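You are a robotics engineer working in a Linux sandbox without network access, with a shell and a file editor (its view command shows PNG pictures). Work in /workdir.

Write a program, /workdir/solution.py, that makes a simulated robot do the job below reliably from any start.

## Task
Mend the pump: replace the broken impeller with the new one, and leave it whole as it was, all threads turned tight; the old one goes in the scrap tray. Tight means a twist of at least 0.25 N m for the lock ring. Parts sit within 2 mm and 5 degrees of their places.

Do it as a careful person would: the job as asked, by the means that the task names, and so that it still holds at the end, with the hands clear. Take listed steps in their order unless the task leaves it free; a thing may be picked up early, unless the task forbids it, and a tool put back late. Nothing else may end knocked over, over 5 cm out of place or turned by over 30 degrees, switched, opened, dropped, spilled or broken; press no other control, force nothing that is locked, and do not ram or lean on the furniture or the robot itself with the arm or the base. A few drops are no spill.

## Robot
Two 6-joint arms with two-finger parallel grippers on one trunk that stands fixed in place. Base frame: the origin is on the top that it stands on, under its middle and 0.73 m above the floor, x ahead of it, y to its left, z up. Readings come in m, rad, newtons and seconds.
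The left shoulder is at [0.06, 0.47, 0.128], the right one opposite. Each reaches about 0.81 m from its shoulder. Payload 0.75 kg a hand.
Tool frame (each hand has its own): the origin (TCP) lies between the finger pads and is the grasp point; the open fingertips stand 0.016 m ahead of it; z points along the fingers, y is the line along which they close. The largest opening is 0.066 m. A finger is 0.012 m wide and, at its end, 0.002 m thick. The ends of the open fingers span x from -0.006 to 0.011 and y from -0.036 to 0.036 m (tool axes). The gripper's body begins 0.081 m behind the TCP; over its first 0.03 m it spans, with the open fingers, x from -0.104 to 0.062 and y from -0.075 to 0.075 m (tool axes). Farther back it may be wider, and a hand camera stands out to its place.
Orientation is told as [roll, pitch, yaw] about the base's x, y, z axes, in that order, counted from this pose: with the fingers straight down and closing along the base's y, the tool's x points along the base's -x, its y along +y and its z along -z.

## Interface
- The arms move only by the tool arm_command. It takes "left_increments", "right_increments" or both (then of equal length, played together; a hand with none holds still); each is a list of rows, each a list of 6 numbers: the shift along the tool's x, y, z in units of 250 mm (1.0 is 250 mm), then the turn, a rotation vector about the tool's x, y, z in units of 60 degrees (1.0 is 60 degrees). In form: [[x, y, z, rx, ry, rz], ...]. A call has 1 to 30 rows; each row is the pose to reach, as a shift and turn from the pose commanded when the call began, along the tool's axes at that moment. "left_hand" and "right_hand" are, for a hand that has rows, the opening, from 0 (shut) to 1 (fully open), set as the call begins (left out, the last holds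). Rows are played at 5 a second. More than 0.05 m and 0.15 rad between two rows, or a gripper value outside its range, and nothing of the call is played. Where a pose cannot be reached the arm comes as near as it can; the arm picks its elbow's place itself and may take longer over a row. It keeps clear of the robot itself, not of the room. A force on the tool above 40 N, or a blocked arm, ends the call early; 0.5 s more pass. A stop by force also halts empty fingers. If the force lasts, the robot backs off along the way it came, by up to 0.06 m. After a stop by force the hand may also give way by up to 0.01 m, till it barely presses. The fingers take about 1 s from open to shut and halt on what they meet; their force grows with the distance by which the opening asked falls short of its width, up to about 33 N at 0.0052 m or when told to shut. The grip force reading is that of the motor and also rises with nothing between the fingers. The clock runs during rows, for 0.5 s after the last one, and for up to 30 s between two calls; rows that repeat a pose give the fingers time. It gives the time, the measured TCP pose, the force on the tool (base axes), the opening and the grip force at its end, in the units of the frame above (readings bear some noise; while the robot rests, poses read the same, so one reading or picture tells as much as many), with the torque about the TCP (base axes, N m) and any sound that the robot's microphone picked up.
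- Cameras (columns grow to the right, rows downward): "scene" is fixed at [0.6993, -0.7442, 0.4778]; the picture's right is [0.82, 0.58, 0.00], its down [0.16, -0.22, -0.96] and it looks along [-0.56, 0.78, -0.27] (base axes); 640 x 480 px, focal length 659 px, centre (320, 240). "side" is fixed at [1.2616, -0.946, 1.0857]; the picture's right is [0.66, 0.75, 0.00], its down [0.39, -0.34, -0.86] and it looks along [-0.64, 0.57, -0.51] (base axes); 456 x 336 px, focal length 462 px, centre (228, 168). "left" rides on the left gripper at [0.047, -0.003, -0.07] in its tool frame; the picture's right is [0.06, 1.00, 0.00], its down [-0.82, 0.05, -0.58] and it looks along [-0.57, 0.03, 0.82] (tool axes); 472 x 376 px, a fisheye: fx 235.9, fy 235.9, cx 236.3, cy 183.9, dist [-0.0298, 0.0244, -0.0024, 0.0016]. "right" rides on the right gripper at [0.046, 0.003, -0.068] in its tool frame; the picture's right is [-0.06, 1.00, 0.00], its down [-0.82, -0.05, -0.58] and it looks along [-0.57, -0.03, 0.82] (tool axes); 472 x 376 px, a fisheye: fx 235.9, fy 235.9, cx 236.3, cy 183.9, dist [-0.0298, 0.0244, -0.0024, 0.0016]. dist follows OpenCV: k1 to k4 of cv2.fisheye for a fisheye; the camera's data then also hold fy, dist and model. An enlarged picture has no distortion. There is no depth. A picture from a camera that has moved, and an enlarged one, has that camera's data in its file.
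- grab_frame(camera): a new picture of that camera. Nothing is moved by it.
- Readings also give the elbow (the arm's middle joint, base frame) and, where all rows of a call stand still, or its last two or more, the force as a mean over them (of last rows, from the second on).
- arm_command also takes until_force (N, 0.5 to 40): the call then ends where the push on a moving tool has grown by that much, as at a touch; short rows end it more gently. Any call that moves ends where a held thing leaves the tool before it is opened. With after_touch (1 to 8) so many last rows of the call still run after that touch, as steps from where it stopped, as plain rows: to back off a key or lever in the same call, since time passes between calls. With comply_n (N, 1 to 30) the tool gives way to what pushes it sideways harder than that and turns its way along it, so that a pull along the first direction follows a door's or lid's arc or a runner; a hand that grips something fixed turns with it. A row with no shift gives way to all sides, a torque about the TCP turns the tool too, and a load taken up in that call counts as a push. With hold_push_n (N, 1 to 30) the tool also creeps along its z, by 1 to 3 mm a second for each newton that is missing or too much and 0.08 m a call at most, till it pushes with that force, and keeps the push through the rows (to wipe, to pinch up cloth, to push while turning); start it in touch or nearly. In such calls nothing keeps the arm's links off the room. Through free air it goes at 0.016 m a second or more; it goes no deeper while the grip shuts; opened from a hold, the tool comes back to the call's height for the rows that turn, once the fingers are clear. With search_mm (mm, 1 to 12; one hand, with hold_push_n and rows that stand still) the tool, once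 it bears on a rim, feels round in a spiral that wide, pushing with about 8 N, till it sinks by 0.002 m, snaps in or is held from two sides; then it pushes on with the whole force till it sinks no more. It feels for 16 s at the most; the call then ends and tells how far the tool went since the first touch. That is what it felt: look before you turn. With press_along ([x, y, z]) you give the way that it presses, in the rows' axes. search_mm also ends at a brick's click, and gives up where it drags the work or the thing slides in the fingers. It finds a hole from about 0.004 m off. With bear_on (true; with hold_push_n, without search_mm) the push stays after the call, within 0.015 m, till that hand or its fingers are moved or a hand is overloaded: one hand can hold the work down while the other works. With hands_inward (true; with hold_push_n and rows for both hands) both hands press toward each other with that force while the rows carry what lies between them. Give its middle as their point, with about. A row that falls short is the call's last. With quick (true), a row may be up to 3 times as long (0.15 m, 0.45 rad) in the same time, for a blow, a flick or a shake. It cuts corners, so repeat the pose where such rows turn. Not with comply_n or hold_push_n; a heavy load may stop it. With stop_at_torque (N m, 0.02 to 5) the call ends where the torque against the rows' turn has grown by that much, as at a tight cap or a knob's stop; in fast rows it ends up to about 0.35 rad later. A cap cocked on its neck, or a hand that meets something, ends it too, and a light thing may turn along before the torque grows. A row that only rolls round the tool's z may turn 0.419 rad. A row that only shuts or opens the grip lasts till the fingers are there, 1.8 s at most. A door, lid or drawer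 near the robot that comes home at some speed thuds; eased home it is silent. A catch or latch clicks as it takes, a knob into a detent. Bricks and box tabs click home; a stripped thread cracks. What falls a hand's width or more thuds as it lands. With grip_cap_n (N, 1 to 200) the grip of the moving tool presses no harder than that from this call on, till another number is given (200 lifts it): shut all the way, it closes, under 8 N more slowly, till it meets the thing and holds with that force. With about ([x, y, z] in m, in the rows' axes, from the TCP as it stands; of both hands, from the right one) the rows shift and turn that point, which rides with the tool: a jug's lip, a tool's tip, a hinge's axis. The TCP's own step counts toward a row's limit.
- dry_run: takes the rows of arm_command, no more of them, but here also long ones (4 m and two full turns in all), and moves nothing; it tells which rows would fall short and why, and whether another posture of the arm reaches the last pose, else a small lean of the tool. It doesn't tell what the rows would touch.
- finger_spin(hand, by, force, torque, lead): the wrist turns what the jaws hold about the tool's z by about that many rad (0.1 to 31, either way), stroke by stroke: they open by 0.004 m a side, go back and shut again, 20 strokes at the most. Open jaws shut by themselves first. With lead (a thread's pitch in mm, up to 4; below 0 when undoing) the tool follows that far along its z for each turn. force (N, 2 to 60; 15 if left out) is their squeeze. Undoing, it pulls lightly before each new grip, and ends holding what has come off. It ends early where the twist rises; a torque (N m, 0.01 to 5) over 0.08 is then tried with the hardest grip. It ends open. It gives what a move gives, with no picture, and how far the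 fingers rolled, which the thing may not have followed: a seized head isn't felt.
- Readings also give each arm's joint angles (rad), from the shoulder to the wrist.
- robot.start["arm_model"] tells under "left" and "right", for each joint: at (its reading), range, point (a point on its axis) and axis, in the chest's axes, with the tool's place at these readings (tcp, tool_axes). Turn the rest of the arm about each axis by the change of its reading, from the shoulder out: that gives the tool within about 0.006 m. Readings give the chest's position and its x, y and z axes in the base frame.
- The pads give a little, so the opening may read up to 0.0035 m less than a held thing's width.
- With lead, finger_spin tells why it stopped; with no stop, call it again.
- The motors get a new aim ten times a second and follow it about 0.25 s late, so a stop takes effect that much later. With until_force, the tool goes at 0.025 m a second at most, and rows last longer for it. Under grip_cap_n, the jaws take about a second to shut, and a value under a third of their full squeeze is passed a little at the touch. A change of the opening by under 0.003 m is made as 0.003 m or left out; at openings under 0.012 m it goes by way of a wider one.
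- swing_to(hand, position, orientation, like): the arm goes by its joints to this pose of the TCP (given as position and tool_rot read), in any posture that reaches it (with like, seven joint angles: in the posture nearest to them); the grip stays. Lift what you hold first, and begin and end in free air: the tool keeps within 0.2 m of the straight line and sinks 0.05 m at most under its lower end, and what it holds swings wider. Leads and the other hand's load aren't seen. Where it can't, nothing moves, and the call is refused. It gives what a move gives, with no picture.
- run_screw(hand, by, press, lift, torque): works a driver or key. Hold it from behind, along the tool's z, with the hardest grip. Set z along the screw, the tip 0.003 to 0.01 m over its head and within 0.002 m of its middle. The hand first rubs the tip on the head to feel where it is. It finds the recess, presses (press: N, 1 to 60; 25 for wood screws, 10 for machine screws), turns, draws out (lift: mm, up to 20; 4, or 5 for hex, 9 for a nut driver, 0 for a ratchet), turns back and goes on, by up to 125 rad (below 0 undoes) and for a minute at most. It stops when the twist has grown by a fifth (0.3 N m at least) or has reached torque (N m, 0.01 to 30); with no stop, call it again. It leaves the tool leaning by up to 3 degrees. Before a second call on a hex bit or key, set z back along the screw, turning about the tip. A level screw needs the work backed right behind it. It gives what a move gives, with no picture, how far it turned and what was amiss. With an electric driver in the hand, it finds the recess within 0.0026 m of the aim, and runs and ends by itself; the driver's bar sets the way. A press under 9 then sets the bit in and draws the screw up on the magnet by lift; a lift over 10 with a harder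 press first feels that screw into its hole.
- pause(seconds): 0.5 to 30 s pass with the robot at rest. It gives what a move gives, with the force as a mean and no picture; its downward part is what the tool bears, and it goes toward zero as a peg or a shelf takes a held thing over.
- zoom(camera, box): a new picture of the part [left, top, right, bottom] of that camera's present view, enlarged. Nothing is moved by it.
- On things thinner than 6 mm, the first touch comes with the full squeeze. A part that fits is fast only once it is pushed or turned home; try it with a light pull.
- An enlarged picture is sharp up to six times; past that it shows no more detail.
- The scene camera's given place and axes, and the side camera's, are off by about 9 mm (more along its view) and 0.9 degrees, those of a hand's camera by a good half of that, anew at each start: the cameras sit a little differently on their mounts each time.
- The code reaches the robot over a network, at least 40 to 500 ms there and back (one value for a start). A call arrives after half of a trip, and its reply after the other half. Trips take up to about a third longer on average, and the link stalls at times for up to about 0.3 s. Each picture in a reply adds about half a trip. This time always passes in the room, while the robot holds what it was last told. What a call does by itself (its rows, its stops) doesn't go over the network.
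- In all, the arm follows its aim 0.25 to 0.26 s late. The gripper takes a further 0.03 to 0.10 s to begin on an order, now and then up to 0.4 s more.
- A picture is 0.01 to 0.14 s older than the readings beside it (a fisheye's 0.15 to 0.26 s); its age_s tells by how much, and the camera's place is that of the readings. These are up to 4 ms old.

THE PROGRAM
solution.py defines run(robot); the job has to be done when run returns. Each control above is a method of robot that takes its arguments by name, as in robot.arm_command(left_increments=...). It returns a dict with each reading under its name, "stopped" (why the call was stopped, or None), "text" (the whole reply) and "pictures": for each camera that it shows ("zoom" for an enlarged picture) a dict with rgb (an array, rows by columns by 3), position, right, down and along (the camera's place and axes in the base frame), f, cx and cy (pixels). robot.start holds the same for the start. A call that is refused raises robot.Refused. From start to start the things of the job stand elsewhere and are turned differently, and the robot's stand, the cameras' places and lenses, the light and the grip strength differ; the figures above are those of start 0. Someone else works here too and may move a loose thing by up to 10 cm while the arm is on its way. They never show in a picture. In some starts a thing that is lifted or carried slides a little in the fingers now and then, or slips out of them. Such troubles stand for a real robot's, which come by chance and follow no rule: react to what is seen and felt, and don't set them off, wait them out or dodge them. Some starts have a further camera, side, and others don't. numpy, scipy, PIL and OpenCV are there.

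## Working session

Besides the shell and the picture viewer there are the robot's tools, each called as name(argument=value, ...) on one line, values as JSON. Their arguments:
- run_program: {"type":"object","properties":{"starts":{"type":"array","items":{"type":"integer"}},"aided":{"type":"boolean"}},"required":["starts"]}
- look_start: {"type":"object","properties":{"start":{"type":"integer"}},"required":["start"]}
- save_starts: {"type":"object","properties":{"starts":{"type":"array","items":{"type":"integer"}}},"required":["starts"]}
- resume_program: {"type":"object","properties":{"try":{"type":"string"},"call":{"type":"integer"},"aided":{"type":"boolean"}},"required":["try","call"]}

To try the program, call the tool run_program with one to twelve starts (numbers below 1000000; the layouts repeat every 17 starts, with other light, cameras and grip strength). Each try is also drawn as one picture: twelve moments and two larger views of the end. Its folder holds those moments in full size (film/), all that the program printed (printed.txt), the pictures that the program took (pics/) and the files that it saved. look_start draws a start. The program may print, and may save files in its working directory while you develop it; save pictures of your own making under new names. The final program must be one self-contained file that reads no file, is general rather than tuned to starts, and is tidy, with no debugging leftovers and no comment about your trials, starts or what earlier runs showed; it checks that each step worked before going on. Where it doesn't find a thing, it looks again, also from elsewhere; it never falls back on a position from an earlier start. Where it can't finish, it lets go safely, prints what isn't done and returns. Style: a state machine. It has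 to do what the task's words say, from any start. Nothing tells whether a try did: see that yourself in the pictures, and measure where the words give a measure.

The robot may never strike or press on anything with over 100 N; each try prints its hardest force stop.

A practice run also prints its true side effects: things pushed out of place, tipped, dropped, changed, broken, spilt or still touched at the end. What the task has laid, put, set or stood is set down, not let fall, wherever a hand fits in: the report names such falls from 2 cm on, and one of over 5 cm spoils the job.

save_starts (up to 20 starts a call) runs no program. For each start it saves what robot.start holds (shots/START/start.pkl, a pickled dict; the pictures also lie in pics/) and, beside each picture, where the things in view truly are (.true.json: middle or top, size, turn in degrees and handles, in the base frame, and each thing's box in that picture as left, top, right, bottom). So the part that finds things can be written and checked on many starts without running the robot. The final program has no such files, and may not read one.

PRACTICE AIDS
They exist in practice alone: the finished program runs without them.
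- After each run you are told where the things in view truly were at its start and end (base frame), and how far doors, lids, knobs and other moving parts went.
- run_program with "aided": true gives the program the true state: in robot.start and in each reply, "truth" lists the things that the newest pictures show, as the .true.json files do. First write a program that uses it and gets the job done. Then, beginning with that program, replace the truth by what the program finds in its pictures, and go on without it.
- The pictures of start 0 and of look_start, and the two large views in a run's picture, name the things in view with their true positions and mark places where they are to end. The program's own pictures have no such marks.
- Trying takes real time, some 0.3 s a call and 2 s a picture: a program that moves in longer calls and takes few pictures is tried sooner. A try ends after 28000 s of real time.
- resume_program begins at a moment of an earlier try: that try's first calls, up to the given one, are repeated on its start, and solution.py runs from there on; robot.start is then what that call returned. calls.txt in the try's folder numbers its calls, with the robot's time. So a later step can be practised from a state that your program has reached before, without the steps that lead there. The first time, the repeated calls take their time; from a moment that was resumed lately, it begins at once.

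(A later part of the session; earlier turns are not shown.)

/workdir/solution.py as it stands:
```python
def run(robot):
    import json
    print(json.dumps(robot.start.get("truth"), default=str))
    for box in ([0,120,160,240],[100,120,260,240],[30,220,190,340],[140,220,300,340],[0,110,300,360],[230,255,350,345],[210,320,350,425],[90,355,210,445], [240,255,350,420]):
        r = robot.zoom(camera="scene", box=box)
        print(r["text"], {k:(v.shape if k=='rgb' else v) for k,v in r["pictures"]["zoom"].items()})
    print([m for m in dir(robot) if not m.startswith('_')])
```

run_program(starts=[3], aided=true)

```text
start 3: the program ran to its end; ended at 1 s after 9 calls; force stops 0; side effects: none; picture: runs/002_start3/film.png
truly, at the start (base frame, m): new impeller middle [0.111, -0.175, 0.041], turned -3.0 degrees; pump cover middle [0.135, 0.0, 0.105], turned 90.0 degrees; slip ring middle [0.135, 0.0, 0.09], turned 90.0 degrees; lock ring middle [0.135, 0.0, 0.082], turned 90.0 degrees; inlet strainer middle [0.135, 0.0, 0.133], turned 90.0 degrees; scrap tray top [0.032, 0.176, 0.004], turned 86.0 degrees; pump body middle [0.135, 0.0, 0.038], turned 90.0 degrees; pump parts board middle [0.082, -0.232, 0.019], turned 92.0 degrees; scrap tray middle [0.032, 0.176, 0.018], turned 86.0 degrees
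truly, at the end (base frame, m): new impeller middle [0.111, -0.175, 0.041], turned -3.0 degrees; pump cover middle [0.135, 0.0, 0.105], turned 90.0 degrees; slip ring middle [0.135, 0.0, 0.09], turned 90.0 degrees; lock ring middle [0.135, 0.0, 0.082], turned 90.0 degrees; inlet strainer middle [0.135, 0.0, 0.133], turned 90.0 degrees; scrap tray top [0.032, 0.176, 0.004], turned 86.0 degrees; pump body middle [0.135, 0.0, 0.038], turned 90.0 degrees; pump parts board middle [0.082, -0.232, 0.019], turned 92.0 degrees; scrap tray middle [0.032, 0.176, 0.018], turned 86.0 degrees
, 'cy': 480.0, 'age_s': 0.086, 'rgb': (480, 640, 3)}
4.00 times; it has an f, cx and cy of its own {'position': array([ 0.7437, -0.3876,  0.3834]), 'right': array([0.5701, 0.8216, 0.    ]), 'down': array([ 0.2107, -0.1462, -0.9665]), 'along': array([-0.7941,  0.551 , -0.2565]), 'f': 2637.6, 'cx': 880.0, 'cy': 480.0, 'age_s': 0.042, 'rgb': (480, 640, 3)}
4.00 times; it has an f, cx and cy of its own {'position': array([ 0.7437, -0.3876,  0.3834]), 'right': array([0.5701, 0.8216, 0.    ]), 'down': array([ 0.2107, -0.1462, -0.9665]), 'along': array([-0.7941,  0.551 , -0.2565]), 'f': 2637.6, 'cx': 1160.0, 'cy': 80.0, 'age_s': 0.085, 'rgb': (480, 640, 3)}
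4.00 times; it has an f, cx and cy of its own {'position': array([ 0.7437, -0.3876,  0.3834]), 'right': array([0.5701, 0.8216, 0.    ]), 'down': array([ 0.2107, -0.1462, -0.9665]), 'along': array([-0.7941,  0.551 , -0.2565]), 'f': 2637.6, 'cx': 720.0, 'cy': 80.0, 'age_s': 0.062, 'rgb': (480, 640, 3)}
1.92 times; it has an f, cx and cy of its own {'position': array([ 0.7437, -0.3876,  0.3834]), 'right': array([0.5701, 0.8216, 0.    ]), 'down': array([ 0.2107, -0.1462, -0.9665]), 'along': array([-0.7941,  0.551 , -0.2565]), 'f': 1266.0, 'cx': 614.4, 'cy': 249.6, 'age_s': 0.095, 'rgb': (480, 640, 3)}
5.33 times; it has an f, cx and cy of its own {'position': array([ 0.7437, -0.3876,  0.3834]), 'right': array([0.5701, 0.8216, 0.    ]), 'down': array([ 0.2107, -0.1462, -0.9665]), 'along': array([-0.7941,  0.551 , -0.2565]), 'f': 3516.8, 'cx': 480.0, 'cy': -80.0, 'age_s': 0.051, 'rgb': (480, 640, 3)}
4.57 times; it has an f, cx and cy of its own {'position': array([ 0.7437, -0.3876,  0.3834]), 'right': array([0.5701, 0.8216, 0.    ]), 'down': array([ 0.2107, -0.1462, -0.9665]), 'along': array([-0.7941,  0.551 , -0.2565]), 'f': 3014.4, 'cx': 502.9, 'cy': -365.7, 'age_s': 0.105, 'rgb': (480, 640, 3)}
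5.33 times; it has an f, cx and cy of its own {'position': array([ 0.7437, -0.3876,  0.3834]), 'right': array([0.5701, 0.8216, 0.    ]), 'down': array([ 0.2107, -0.1462, -0.9665]), 'along': array([-0.7941,  0.551 , -0.2565]), 'f': 3516.8, 'cx': 1226.7, 'cy': -613.3, 'age_s': 0.071, 'rgb': (480, 640, 3)}
2.91 times; it has an f, cx and cy of its own {'position': array([ 0.7437, -0.3876,  0.3834]), 'right': array([0.5701, 0.8216, 0.    ]), 'down': array([ 0.2107, -0.1462, -0.9665]), 'along': array([-0.7941,  0.551 , -0.2565]), 'f': 1918.2, 'cx': 392.7, 'cy': -43.6, 'age_s': 0.104, 'rgb': (480, 640, 3)}
['Refused', 'start']
```

```bash
cd /workdir; ls runs/002_start3 runs/002_start3/*/; cat > /workdir/mont.py <<'EOF'
import sys
from PIL import Image, ImageDraw
def mont(files, out, cols=3, scale=1.0, label=True):
    ims=[Image.open(f).convert('RGB') for f in files]
    w=int(max(i.size[0] for i in ims)*scale); h=int(max(i.size[1] for i in ims)*scale)
    rows=(len(ims)+cols-1)//cols
    M=Image.new('RGB',(w*cols,h*rows))
    for j,im in enumerate(ims):
        im=im.resize((int(im.size[0]*scale),int(im.size[1]*scale)),Image.LANCZOS)
        if label: ImageDraw.Draw(im).text((2,2),files[j].split('/')[-1],fill=(255,255,0))
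        M.paste(im,((j%cols)*w,(j//cols)*h))
    M.save(out)
if __name__=='__main__':
    mont(sys.argv[4:],sys.argv[1],int(sys.argv[2]),float(sys.argv[3]))
EOF
python3 mont.py /tmp/a.png 3 1 runs/002_start3/pics/*zoom.png
```

```text
runs/002_start3:
calls.txt
film
film.png
pics
printed.txt
solution.py

runs/002_start3/film/:
00_0s.png
01_0s.png
02_0s.png
03_0s.png
04_0s.png
05_0s.png
06_1s.png
07_1s.png
08_1s.png
09_1s.png
10_1s.png
11_1s.png

runs/002_start3/pics/:
000_left.json
000_left.png
000_right.json
000_right.png
000_scene.json
000_scene.png
000_side.json
000_side.png
001_zoom.json
001_zoom.png
002_zoom.json
002_zoom.png
003_zoom.json
003_zoom.png
004_zoom.json
004_zoom.png
005_zoom.json
005_zoom.png
006_zoom.json
006_zoom.png
007_zoom.json
007_zoom.png
008_zoom.json
008_zoom.png
009_zoom.json
009_zoom.png
```

View /tmp/a.png

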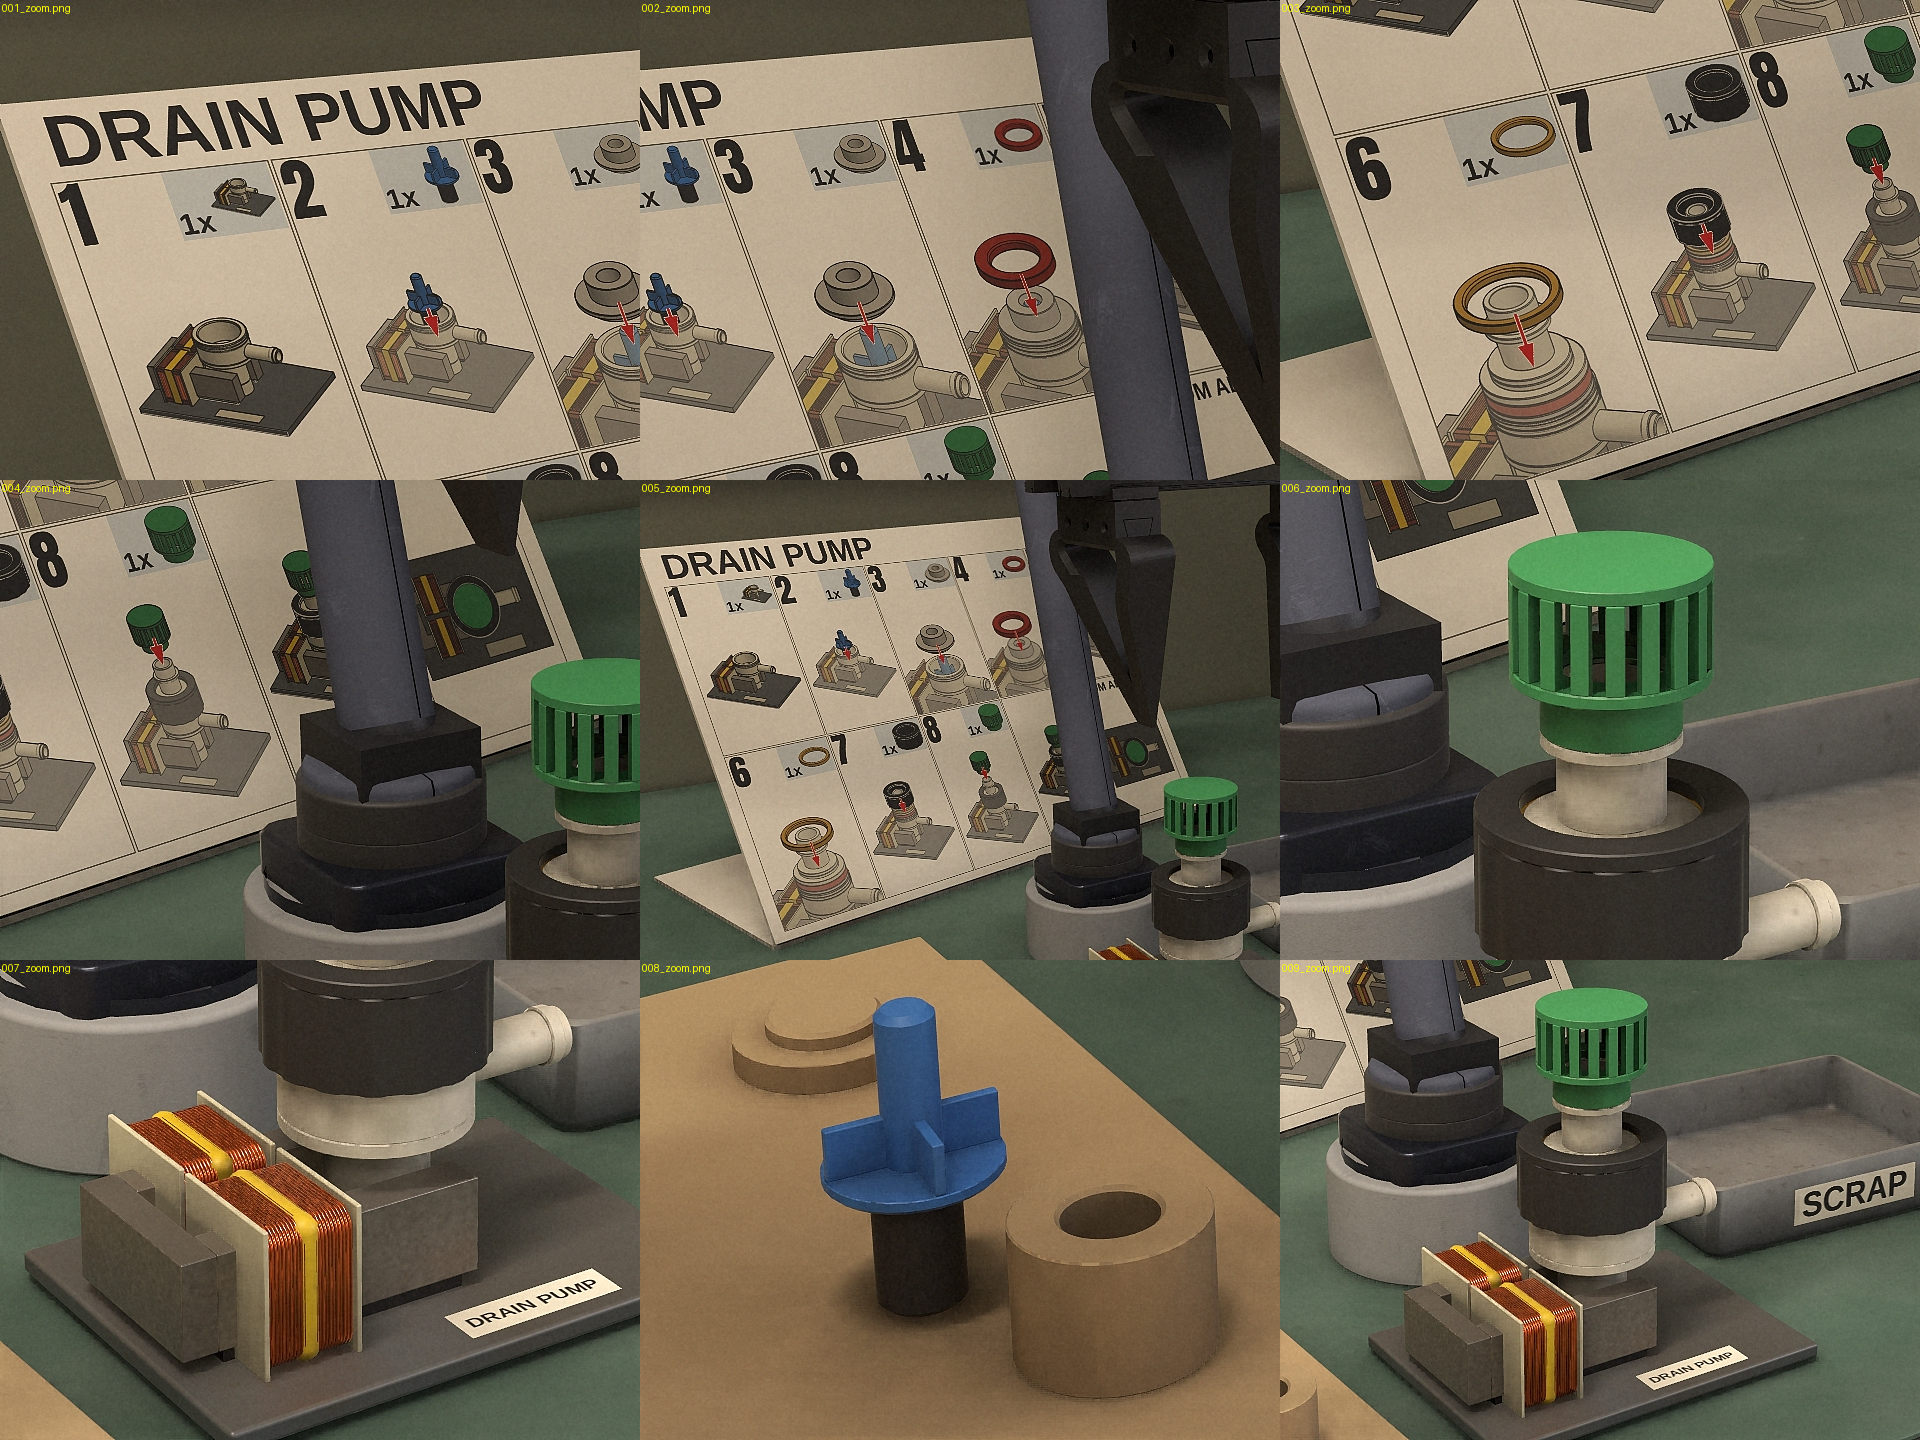

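```bash
cd /workdir; cat > lib0.py <<'EOF'
import numpy as np, json
from scipy.spatial.transform import Rotation as Rot
R0 = np.diag([-1.0, 1.0, -1.0])
def rpy2R(rpy): return Rot.from_euler('xyz', rpy).as_matrix() @ R0
def R2rpy(R): return Rot.from_matrix(R @ R0).as_euler('xyz')
def down(yaw): return rpy2R([0,0,yaw])
class Arm:
    def __init__(s, robot, name, r=None):
        s.robot=robot; s.n=name; s.read(r or robot.start); s.cp=s.p.copy(); s.cR=s.R.copy()
    def read(s, r):
        s.r=r
        if s.n+'_position' in r:
            s.p=np.array(r[s.n+'_position']); s.R=rpy2R(r[s.n+'_tool_rot']); s.w=r[s.n+'_width']; s.f=np.array(r[s.n+'_force']); s.q=r[s.n+'_joint angles']; s.m=np.array(r[s.n+'_moment'])
        return r
    def move(s, p=None, R=None, step=0.04, turn=0.14, hold=0, hand=None, **kw):
        p=s.cp if p is None else np.array(p,float); R=s.cR if R is None else R
        d=s.cR.T@(p-s.cp); rv=Rot.from_matrix(s.cR.T@R).as_rotvec()
        n=max(1,int(np.ceil(max(np.linalg.norm(d)/step,np.linalg.norm(rv)/turn))))
        rows=[list(d*k/n/0.25)+list(rv*k/n/np.radians(60)) for k in range(1,n+1)]
        rows+= [rows[-1]]*hold
        a={s.n+'_increments':[[float(x) for x in r] for r in rows]}
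        if hand is not None: a[s.n+'_hand']=float(hand)
        r=s.robot.arm_command(**a,**kw)
        s.cp=p.copy(); s.cR=R.copy()
        s.read(r)
        return r
    def show(s,tag=''):
        print(tag,'t',s.r.get('t'),'p',s.p.round(4),'err',((s.p-s.cp)*1000).round(1),'rerr',np.degrees(Rot.from_matrix(s.R@s.cR.T).as_rotvec()).round(2),'w',s.w,'f',s.f,'m',s.m,'stop',s.r.get('stopped'))
def truth(r, names=None):
    for t in r.get('truth') or []:
        if names is None or any(n in t['name'] for n in names): print('    ',{k:v for k,v in t.items() if k!='box'})
EOF
cat > e1.py <<'EOF'
def run(robot):
    A=Arm(robot,'right')
    print(robot.start.keys())
    r=A.move([0.25,-0.15,0.30],down(0.8)); print(r['text']); print(r.keys(), r['pictures'].keys()); A.show()
    r=A.move([0.185,0.05,0.22],down(1.33)); A.show(); truth(r)
    r=robot.grab_frame(camera='right'); print(r['text'], r.keys())
    r=robot.zoom(camera='right',box=[136,40,336,200]); print(r['text'],{k:(v.shape if k=='rgb' else v) for k,v in r["pictures"]["zoom"].items()})
    r=A.move([0.185,0.05,0.18],down(1.33)); A.show()
    r=robot.pause(seconds=1); print(r['text'])
    r=robot.zoom(camera='right',box=[86,40,386,280]); print(r['text'],{k:(v.shape if k=='rgb' else v) for k,v in r["pictures"]["zoom"].items()})
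    r=robot.zoom(camera='scene',box=[260,200,440,340])
    r=robot.dry_run(right_increments=[[0,0,0.1,0,0,0]]); print(r)
    try:
        r=A.move([0.185,0.05,0.22],down(1.33),pictures=False); A.show()
    except Exception as e: print('ERR',e)
EOF
cat lib0.py e1.py > solution.py
```

```text
(no output)
```

run_program(starts=[0], aided=true)

```text
start 0: the program ran to its end; ended at 9 s after 10 calls; force stops 0; side effects: none; picture: runs/003_start0/film.png
truly, at the start (base frame, m): new impeller middle [0.167, -0.095, 0.041], turned 113.0 degrees; pump cover middle [0.185, 0.05, 0.105], turned 90.0 degrees; slip ring middle [0.185, 0.05, 0.09], turned 90.0 degrees; lock ring middle [0.185, 0.05, 0.082], turned 90.0 degrees; inlet strainer middle [0.185, 0.05, 0.133], turned 90.0 degrees; scrap tray top [0.151, 0.262, 0.004], turned 66.0 degrees; scrap tray middle [0.151, 0.262, 0.018], turned 66.0 degrees; pump body middle [0.185, 0.05, 0.038], turned 90.0 degrees; pump parts board middle [0.13, -0.212, 0.019], turned 95.0 degrees
truly, at the end (base frame, m): new impeller middle [0.167, -0.095, 0.041], turned 113.0 degrees; pump cover middle [0.185, 0.05, 0.105], turned 90.0 degrees; slip ring middle [0.185, 0.05, 0.09], turned 90.0 degrees; lock ring middle [0.185, 0.05, 0.082], turned 90.0 degrees; inlet strainer middle [0.185, 0.05, 0.133], turned 90.0 degrees; scrap tray top [0.151, 0.262, 0.004], turned 66.0 degrees; pump body middle [0.185, 0.05, 0.038], turned 90.0 degrees; scrap tray middle [0.151, 0.262, 0.018], turned 66.0 degrees; pump parts board middle [0.13, -0.212, 0.019], turned 95.0 degrees; pump leaflet middle [-0.182, 0.064, 0.133], turned 97.0 degrees
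61]
left_moment: [0.01, 0.11, 0.03]
left_width: 0.066
left_grip_force: 0.2
left_joint angles: [0.515, -0.099, 0.0, 1.531, 0.0, 1.721, 0.513]
left_elbow: [0.0861, 0.4552, 0.432]
right_position: [0.1886, 0.0448, 0.1587]
right_tool_rot: [-0.014, 0.045, 1.311]
right_force: [3.4, 14.2, 2.7]
right_mean force: [3.83, 15.06, 3.41]
right_moment: [-0.2, 0.02, 0.0]
right_width: 0.066
right_grip_force: 0.0
right_joint angles: [1.33, 0.723, 0.0, 0.698, -0.012, 1.766, 0.016]
right_elbow: [0.118, -0.2341, 0.3142]
chest position: [-0.0, 0.0, 0.128]
chest axes: [[1.0, 0.0, 0.0], [0.0, 1.0, 0.0], [0.0, 0.0, 1.0]]
1.13 times; it has an f, cx and cy of its own {'position': array([0.1744, 0.0039, 0.2295]), 'right': array([-0.9495,  0.3134, -0.0167]), 'down': array([0.256 , 0.8043, 0.5362]), 'along': array([ 0.1815,  0.5049, -0.844 ]), 'f': 265.4, 'cx': 236.5, 'cy': 280.6, 'age_s': 0.207, 'rgb': (472, 472, 3)}
{'stopped': None, 'text': 'every row is in reach', 'every row is in reach': '', 'truth': [{'name': 'new impeller', 'centre': [0.167, -0.095, 0.041], 'size': [0.036, 0.036, 0.064], 'yaw': 113.0, 'tilt': 0, 'foot_top_z': [0.009, 0.073]}, {'name': 'pump cover', 'centre': [0.185, 0.05, 0.105], 'size': [0.05, 0.05, 0.042], 'yaw': 90.0, 'tilt': 0, 'foot_top_z': [0.084, 0.126]}, {'name': 'slip ring', 'centre': [0.185, 0.05, 0.09], 'size': [0.05, 0.049, 0.005], 'yaw': 90.0, 'tilt': 0, 'foot_top_z': [0.088, 0.093]}, {'name': 'lock ring', 'centre': [0.185, 0.05, 0.082], 'size': [0.06, 0.06, 0.03], 'yaw': 90.0, 'tilt': 0, 'foot_top_z': [0.067, 0.097]}, {'name': 'inlet strainer', 'centre': [0.185, 0.05, 0.133], 'size': [0.044, 0.044, 0.038], 'yaw': 90.0, 'tilt': 0, 'foot_top_z': [0.114, 0.152]}, {'name': 'scrap tray', 'top': [0.151, 0.262, 0.004], 'size': [0.15, 0.12], 'yaw': 66.0}, {'name': 'pump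 body', 'centre': [0.185, 0.05, 0.038], 'size': [0.15, 0.11, 0.075], 'yaw': 90.0, 'tilt': 0, 'foot_top_z': [0.0, 0.075]}, {'name': 'scrap tray', 'centre': [0.151, 0.262, 0.018], 'size': [0.16, 0.13, 0.035], 'yaw': 66.0, 'tilt': 0, 'foot_top_z': [0.0, 0.035]}, {'name': 'pump parts board', 'centre': [0.13, -0.212, 0.019], 'size': [0.26, 0.28, 0.038], 'yaw': 95.0, 'tilt': 0, 'foot_top_z': [0.0, 0.038]}, {'name': 'pump leaflet', 'centre': [-0.182, 0.064, 0.133], 'size': [0.42, 0.193, 0.265], 'yaw': 97.0, 'tilt': 0, 'foot_top_z': [0.0, 0.265]}], 'pictures': {}}
 t 8.9 p [0.1879 0.0438 0.2151] err [ 2.9 -6.2 -4.9] rerr [-0.85 -0.55 -1.2 ] w 0.066 f [-2.6 -9.6 -1.7] m [ 0.12 -0.01 -0.01] stop None
```

```bash
cd /workdir; cut -c1-400 runs/003_start0/printed.txt | grep -v "^left_\|^     {" | head -60; cat runs/003_start0/calls.txt | cut -c1-200; ls runs/003_start0/pics/*.png;  python3 mont.py /tmp/a.png 3 1 $(ls runs/003_start0/pics/*.png | grep -v 000_)
```

```text
dict_keys(['stopped', 'text', 't', 'left_position', 'left_tool_rot', 'left_force', 'left_moment', 'left_width', 'left_grip_force', 'left_joint angles', 'left_elbow', 'right_position', 'right_tool_rot', 'right_force', 'right_moment', 'right_width', 'right_grip_force', 'right_joint angles', 'right_elbow', 'chest position', 'chest axes', 'truth', 'pictures', 'arm_model'])
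t: 2.4
right_position: [0.2492, -0.1522, 0.2981]
right_tool_rot: [-0.014, 0.003, 0.794]
right_force: [-3.8, -5.3, -4.8]
right_moment: [0.15, -0.07, -0.01]
right_width: 0.066
right_grip_force: 0.0
right_joint angles: [1.04, 0.073, 0.0, 1.246, -0.012, 1.831, 0.243]
right_elbow: [0.101, -0.4001, 0.4229]
right joints allow a turn about the tool's z of: [2.793, -3.142]
chest position: [-0.0, 0.0, 0.128]
chest axes: [[1.0, 0.0, 0.0], [0.0, 1.0, 0.0], [0.0, 0.0, 1.0]]
dict_keys(['stopped', 'text', 't', 'left_position', 'left_tool_rot', 'left_force', 'left_moment', 'left_width', 'left_grip_force', 'left_joint angles', 'left_elbow', 'right_position', 'right_tool_rot', 'right_force', 'right_moment', 'right_width', 'right_grip_force', 'right_joint angles', 'right_elbow', "right joints allow a turn about the tool's z of", 'chest position', 'chest axes', 'truth', 'pi
 t 2.4 p [ 0.2492 -0.1522  0.2981] err [-0.8 -2.2 -1.9] rerr [-0.68 -0.45 -0.34] w 0.066 f [-3.8 -5.3 -4.8] m [ 0.15 -0.07 -0.01] stop None
 t 4.3 p [0.1887 0.0442 0.216 ] err [ 3.7 -5.8 -4. ] rerr [-0.84 -0.49 -1.31] w 0.066 f [-0.7 -5.5 -2.7] m [ 0.14 -0.03 -0.03] stop None
taken dict_keys(['stopped', 'text', 'taken', 'truth', 'pictures'])
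1.88 times; it has an f, cx and cy of its own {'position': array([0.1736, 0.0017, 0.2854]), 'right': array([-0.9483,  0.3174, -0.0127]), 'down': array([0.2548, 0.7842, 0.5657]), 'along': array([ 0.1895,  0.5332, -0.8246]), 'f': 444.1, 'cx': 236.7, 'cy': 389.4, 'age_s': 0.187, 'rgb': (472, 472, 3)}
 t 5.7 p [0.1888 0.045  0.1588] err [  3.8  -5.  -21.2] rerr [-2.81 -0.11 -1.13] w 0.066 f [ 3.3 14.   4.9] m [-0.12  0.02  0.03] stop None
t: 7.4
right_position: [0.1886, 0.0448, 0.1587]
right_tool_rot: [-0.014, 0.045, 1.311]
right_force: [3.4, 14.2, 2.7]
right_mean force: [3.83, 15.06, 3.41]
right_moment: [-0.2, 0.02, 0.0]
right_width: 0.066
right_grip_force: 0.0
right_joint angles: [1.33, 0.723, 0.0, 0.698, -0.012, 1.766, 0.016]
right_elbow: [0.118, -0.2341, 0.3142]
chest position: [-0.0, 0.0, 0.128]
chest axes: [[1.0, 0.0, 0.0], [0.0, 1.0, 0.0], [0.0, 0.0, 1.0]]
1.13 times; it has an f, cx and cy of its own {'position': array([0.1744, 0.0039, 0.2295]), 'right': array([-0.9495,  0.3134, -0.0167]), 'down': array([0.256 , 0.8043, 0.5362]), 'along': array([ 0.1815,  0.5049, -0.844 ]), 'f': 265.4, 'cx': 236.5, 'cy': 280.6, 'age_s': 0.207, 'rgb': (472, 472, 3)}
{'stopped': None, 'text': 'every row is in reach', 'every row is in reach': '', 'truth': [{'name': 'new impeller', 'centre': [0.167, -0.095, 0.041], 'size': [0.036, 0.036, 0.064], 'yaw': 113.0, 'tilt': 0, 'foot_top_z': [0.009, 0.073]}, {'name': 'pump cover', 'centre': [0.185, 0.05, 0.105], 'size': [0.05, 0.05, 0.042], 'yaw': 90.0, 'tilt': 0, 'foot_top_z': [0.084, 0.126]}, {'name': 'slip ring', 'ce
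 t 8.9 p [0.1879 0.0438 0.2151] err [ 2.9 -6.2 -4.9] rerr [-0.85 -0.55 -1.2 ] w 0.066 f [-2.6 -9.6 -1.7] m [ 0.12 -0.01 -0.01] stop None
1 2.4 s arm_command
2 4.3 s arm_command
3 4.4 s grab_frame
4 4.6 s zoom
5 5.7 s arm_command
6 7.4 s pause
7 7.5 s zoom
8 7.6 s zoom
9 7.8 s dry_run
10 8.9 s arm_command
runs/003_start0/pics/000_left.png
runs/003_start0/pics/000_right.png
runs/003_start0/pics/000_scene.png
runs/003_start0/pics/000_side.png
runs/003_start0/pics/003_right.png
runs/003_start0/pics/004_zoom.png
runs/003_start0/pics/008_zoom.png
runs/003_start0/pics/009_zoom.png
```

View /tmp/a.png

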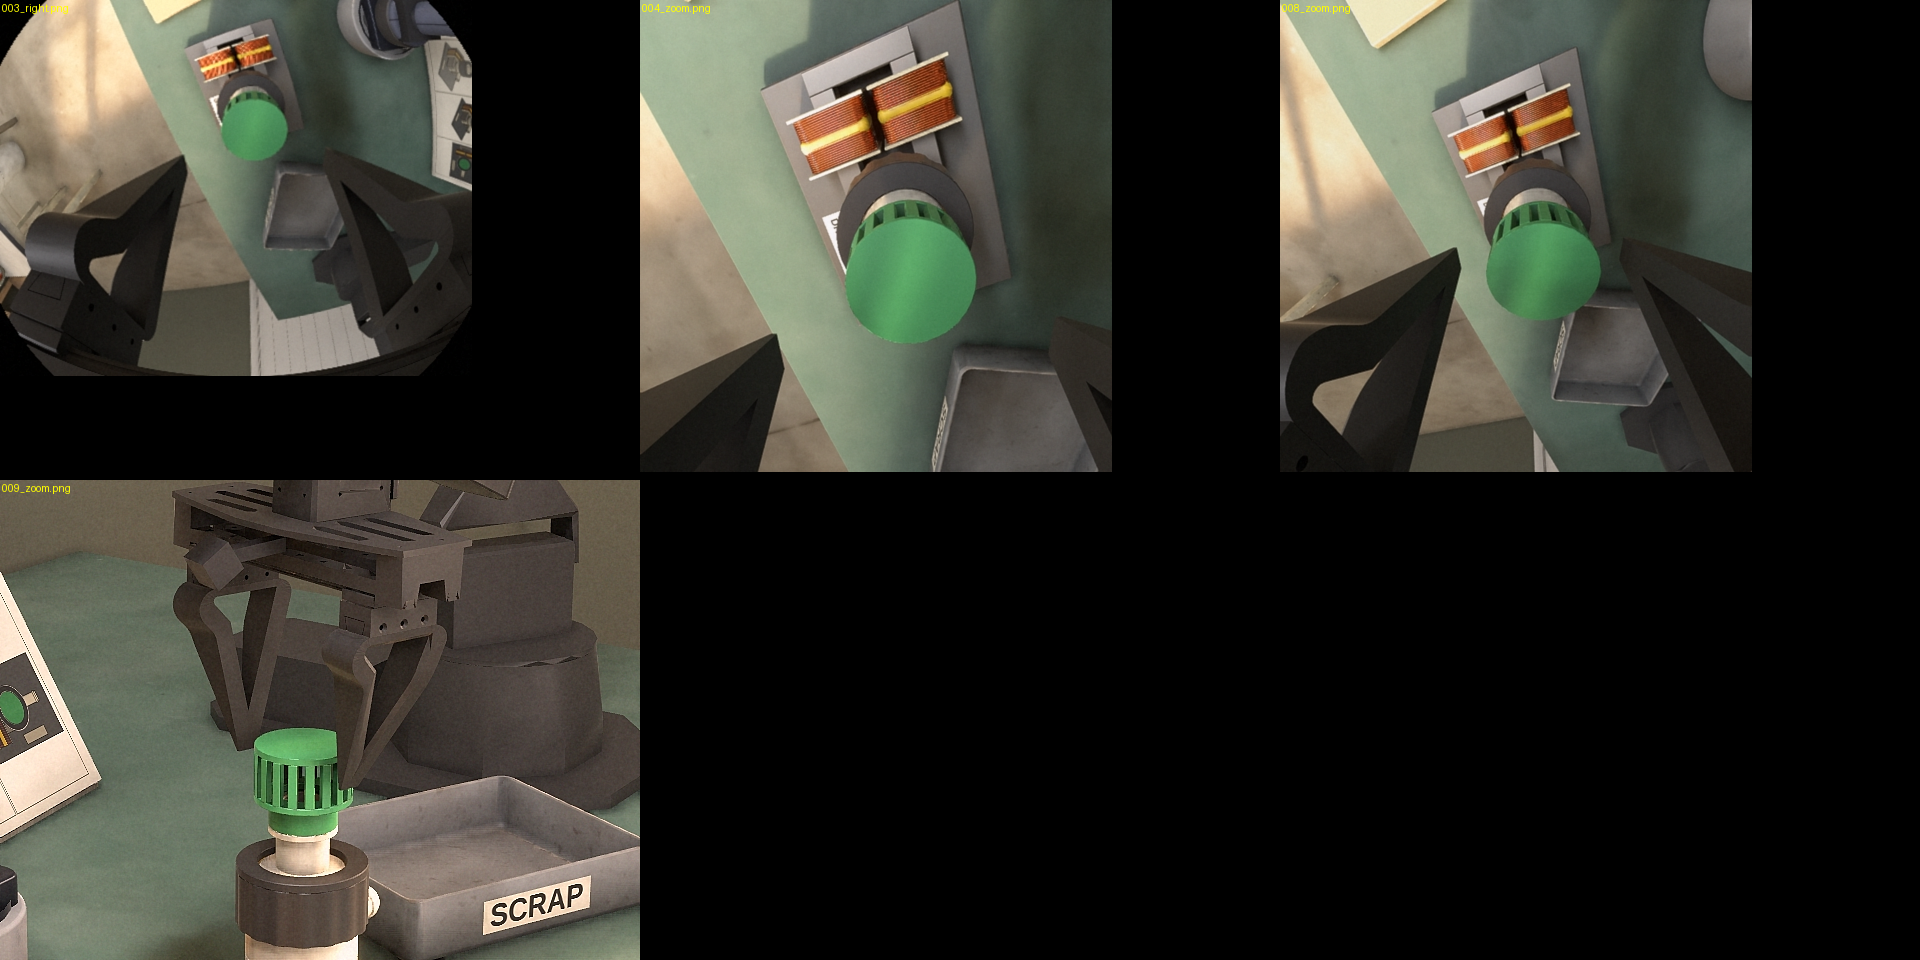

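```bash
cd /workdir; cat > e2.py <<'EOF'
def run(robot):
    A=Arm(robot,'right')
    def sh(t):
        print(t,'t',A.r['t'],'err',((A.p-A.cp)*1000).round(1),'p',(A.p*1000).round(1),'rerr',np.degrees(Rot.from_matrix(A.R@A.cR.T).as_rotvec()).round(2),'f',A.f,'q',A.q)
    A.move([0.25,-0.15,0.30],down(0.8)); sh('a')
    A.move([0.185,0.05,0.28],down(1.33),step=0.02); sh('b')
    A.move(hold=5); sh('hold')
    A.move([0.185,0.05,0.24],step=0.005); sh('down slow')
    A.move(hold=5); sh('hold')
    A.move([0.185,0.05,0.28],step=0.005); sh('up slow')
    A.move([0.185,0.05,0.24],step=0.01); sh('down 10')
    A.move([0.185,0.05,0.28],step=0.01); sh('up 10')
    A.move([0.185,0.05,0.24],step=0.02); sh('down 20')
    for ax in range(3):
        for d in [1]*6+[-1]*12+[1]*6:
            p=A.cp.copy(); p[ax]+=0.002*d
            A.move(p); sh('ax%d %+d'%(ax,d))
EOF
cat lib0.py e2.py > solution.py
```

```text
(no output)
```

run_program(starts=[0])

```text
start 0: the program ran to its end; ended at 78 s after 81 calls; force stops 0; side effects: none; picture: runs/004_start0/film.png
truly, at the start (base frame, m): new impeller middle [0.167, -0.095, 0.041], turned 113.0 degrees; pump cover middle [0.185, 0.05, 0.105], turned 90.0 degrees; slip ring middle [0.185, 0.05, 0.09], turned 90.0 degrees; lock ring middle [0.185, 0.05, 0.082], turned 90.0 degrees; inlet strainer middle [0.185, 0.05, 0.133], turned 90.0 degrees; scrap tray top [0.151, 0.262, 0.004], turned 66.0 degrees; scrap tray middle [0.151, 0.262, 0.018], turned 66.0 degrees; pump body middle [0.185, 0.05, 0.038], turned 90.0 degrees; pump parts board middle [0.13, -0.212, 0.019], turned 95.0 degrees
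truly, at the end (base frame, m): new impeller middle [0.167, -0.095, 0.041], turned 113.0 degrees; pump cover middle [0.185, 0.05, 0.105], turned 90.0 degrees; slip ring middle [0.185, 0.05, 0.09], turned 90.0 degrees; lock ring middle [0.185, 0.05, 0.082], turned 90.0 degrees; inlet strainer middle [0.185, 0.05, 0.133], turned 90.0 degrees; scrap tray top [0.151, 0.262, 0.004], turned 66.0 degrees; pump body middle [0.185, 0.05, 0.038], turned 90.0 degrees; pump parts board middle [0.13, -0.212, 0.019], turned 95.0 degrees; scrap tray middle [0.151, 0.262, 0.018], turned 66.0 degrees; pump leaflet middle [-0.182, 0.064, 0.133], turned 97.0 degrees
, 0.684, -0.014, 1.909, 0.082]
ax2 -1 t 65.1 err [ 16.7 -49.3  -0.8] p [201.7   0.7 245.2] rerr [-0.84 -0.57 -7.73] f [2.2 5.3 4.2] q [1.283, 0.557, 0.0, 0.696, -0.014, 1.901, 0.082]
ax2 -1 t 65.9 err [ 16.8 -49.2  -6. ] p [201.8   0.8 238. ] rerr [-1.39 -0.4  -7.73] f [3.3 8.7 5. ] q [1.283, 0.557, 0.0, 0.721, -0.014, 1.887, 0.082]
ax2 -1 t 66.7 err [ 17.  -48.6  -5.8] p [202.    1.4 236.2] rerr [-1.5  -0.37 -7.61] f [2.5 9.  5.7] q [1.283, 0.557, 0.0, 0.728, -0.014, 1.88, 0.082]
ax2 -1 t 67.6 err [ 16.9 -48.3  -8.6] p [201.9   1.7 231.4] rerr [-1.7  -0.42 -7.61] f [ 3.7 10.7  4.8] q [1.283, 0.557, 0.0, 0.745, -0.014, 1.868, 0.082]
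ax2 -1 t 68.4 err [ 17.  -48.1  -9.7] p [202.    1.9 228.3] rerr [-1.81 -0.39 -7.61] f [ 2.9 10.9  4.7] q [1.283, 0.555, 0.0, 0.757, -0.014, 1.859, 0.082]
ax2 -1 t 69.2 err [ 17.  -47.7  -9.8] p [202.    2.3 226.2] rerr [-1.92 -0.35 -7.61] f [ 2.7 10.5  5.9] q [1.283, 0.555, 0.0, 0.764, -0.014, 1.854, 0.082]
ax2 -1 t 70.1 err [ 17.3 -47.2 -10.9] p [202.3   2.8 223.1] rerr [-2.03 -0.32 -7.6 ] f [ 3.4 11.   4.5] q [1.285, 0.555, 0.0, 0.777, -0.014, 1.843, 0.082]
ax2 -1 t 70.9 err [ 17.3 -47.  -12.2] p [202.3   3.  219.8] rerr [-2.19 -0.27 -7.6 ] f [ 3.  12.5  4.9] q [1.285, 0.555, 0.0, 0.789, -0.014, 1.834, 0.082]
ax2 -1 t 71.7 err [ 17.3 -47.2 -13.9] p [202.3   2.8 216.1] rerr [-2.41 -0.2  -7.6 ] f [ 4.6 12.9  5.4] q [1.285, 0.553, 0.0, 0.803, -0.014, 1.824, 0.082]
ax2 -1 t 72.5 err [ 17.  -47.1 -14.4] p [202.    2.9 213.6] rerr [-2.41 -0.2  -7.6 ] f [ 4.5 13.1  5.1] q [1.283, 0.553, 0.0, 0.812, -0.014, 1.817, 0.082]
ax2 +1 t 73.4 err [ 17.  -47.1 -16.3] p [202.    2.9 213.7] rerr [-2.41 -0.2  -7.6 ] f [ 0.2  1.7 -2.4] q [1.283, 0.553, 0.0, 0.812, -0.014, 1.817, 0.082]
ax2 +1 t 74.2 err [ 17.1 -48.  -15.7] p [202.1   2.  216.3] rerr [-2.46 -0.18 -7.6 ] f [-1.1 -2.4 -4.9] q [1.283, 0.553, 0.0, 0.805, -0.014, 1.827, 0.082]
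ax2 +1 t 75.0 err [ 17.1 -48.2 -15.7] p [202.1   1.8 218.3] rerr [-2.46 -0.18 -7.6 ] f [-0.3 -2.9 -3.6] q [1.283, 0.552, 0.0, 0.798, -0.014, 1.833, 0.082]
ax2 +1 t 75.9 err [ 16.9 -48.2 -12.3] p [201.9   1.8 223.7] rerr [-2.08 -0.3  -7.6 ] f [-1.5 -4.1 -4.5] q [1.283, 0.552, 0.0, 0.78, -0.014, 1.845, 0.082]
ax2 +1 t 76.7 err [ 16.9 -48.9 -11.9] p [201.9   1.1 226.1] rerr [-2.08 -0.3  -7.6 ] f [-2.5 -5.  -4.7] q [1.283, 0.552, 0.0, 0.771, -0.014, 1.854, 0.082]
ax2 +1 t 77.5 err [ 16.8 -48.8  -8.9] p [201.8   1.2 231.1] rerr [-1.7  -0.42 -7.61] f [-2.1 -6.4 -5.1] q [1.283, 0.552, 0.0, 0.754, -0.014, 1.862, 0.082]
```

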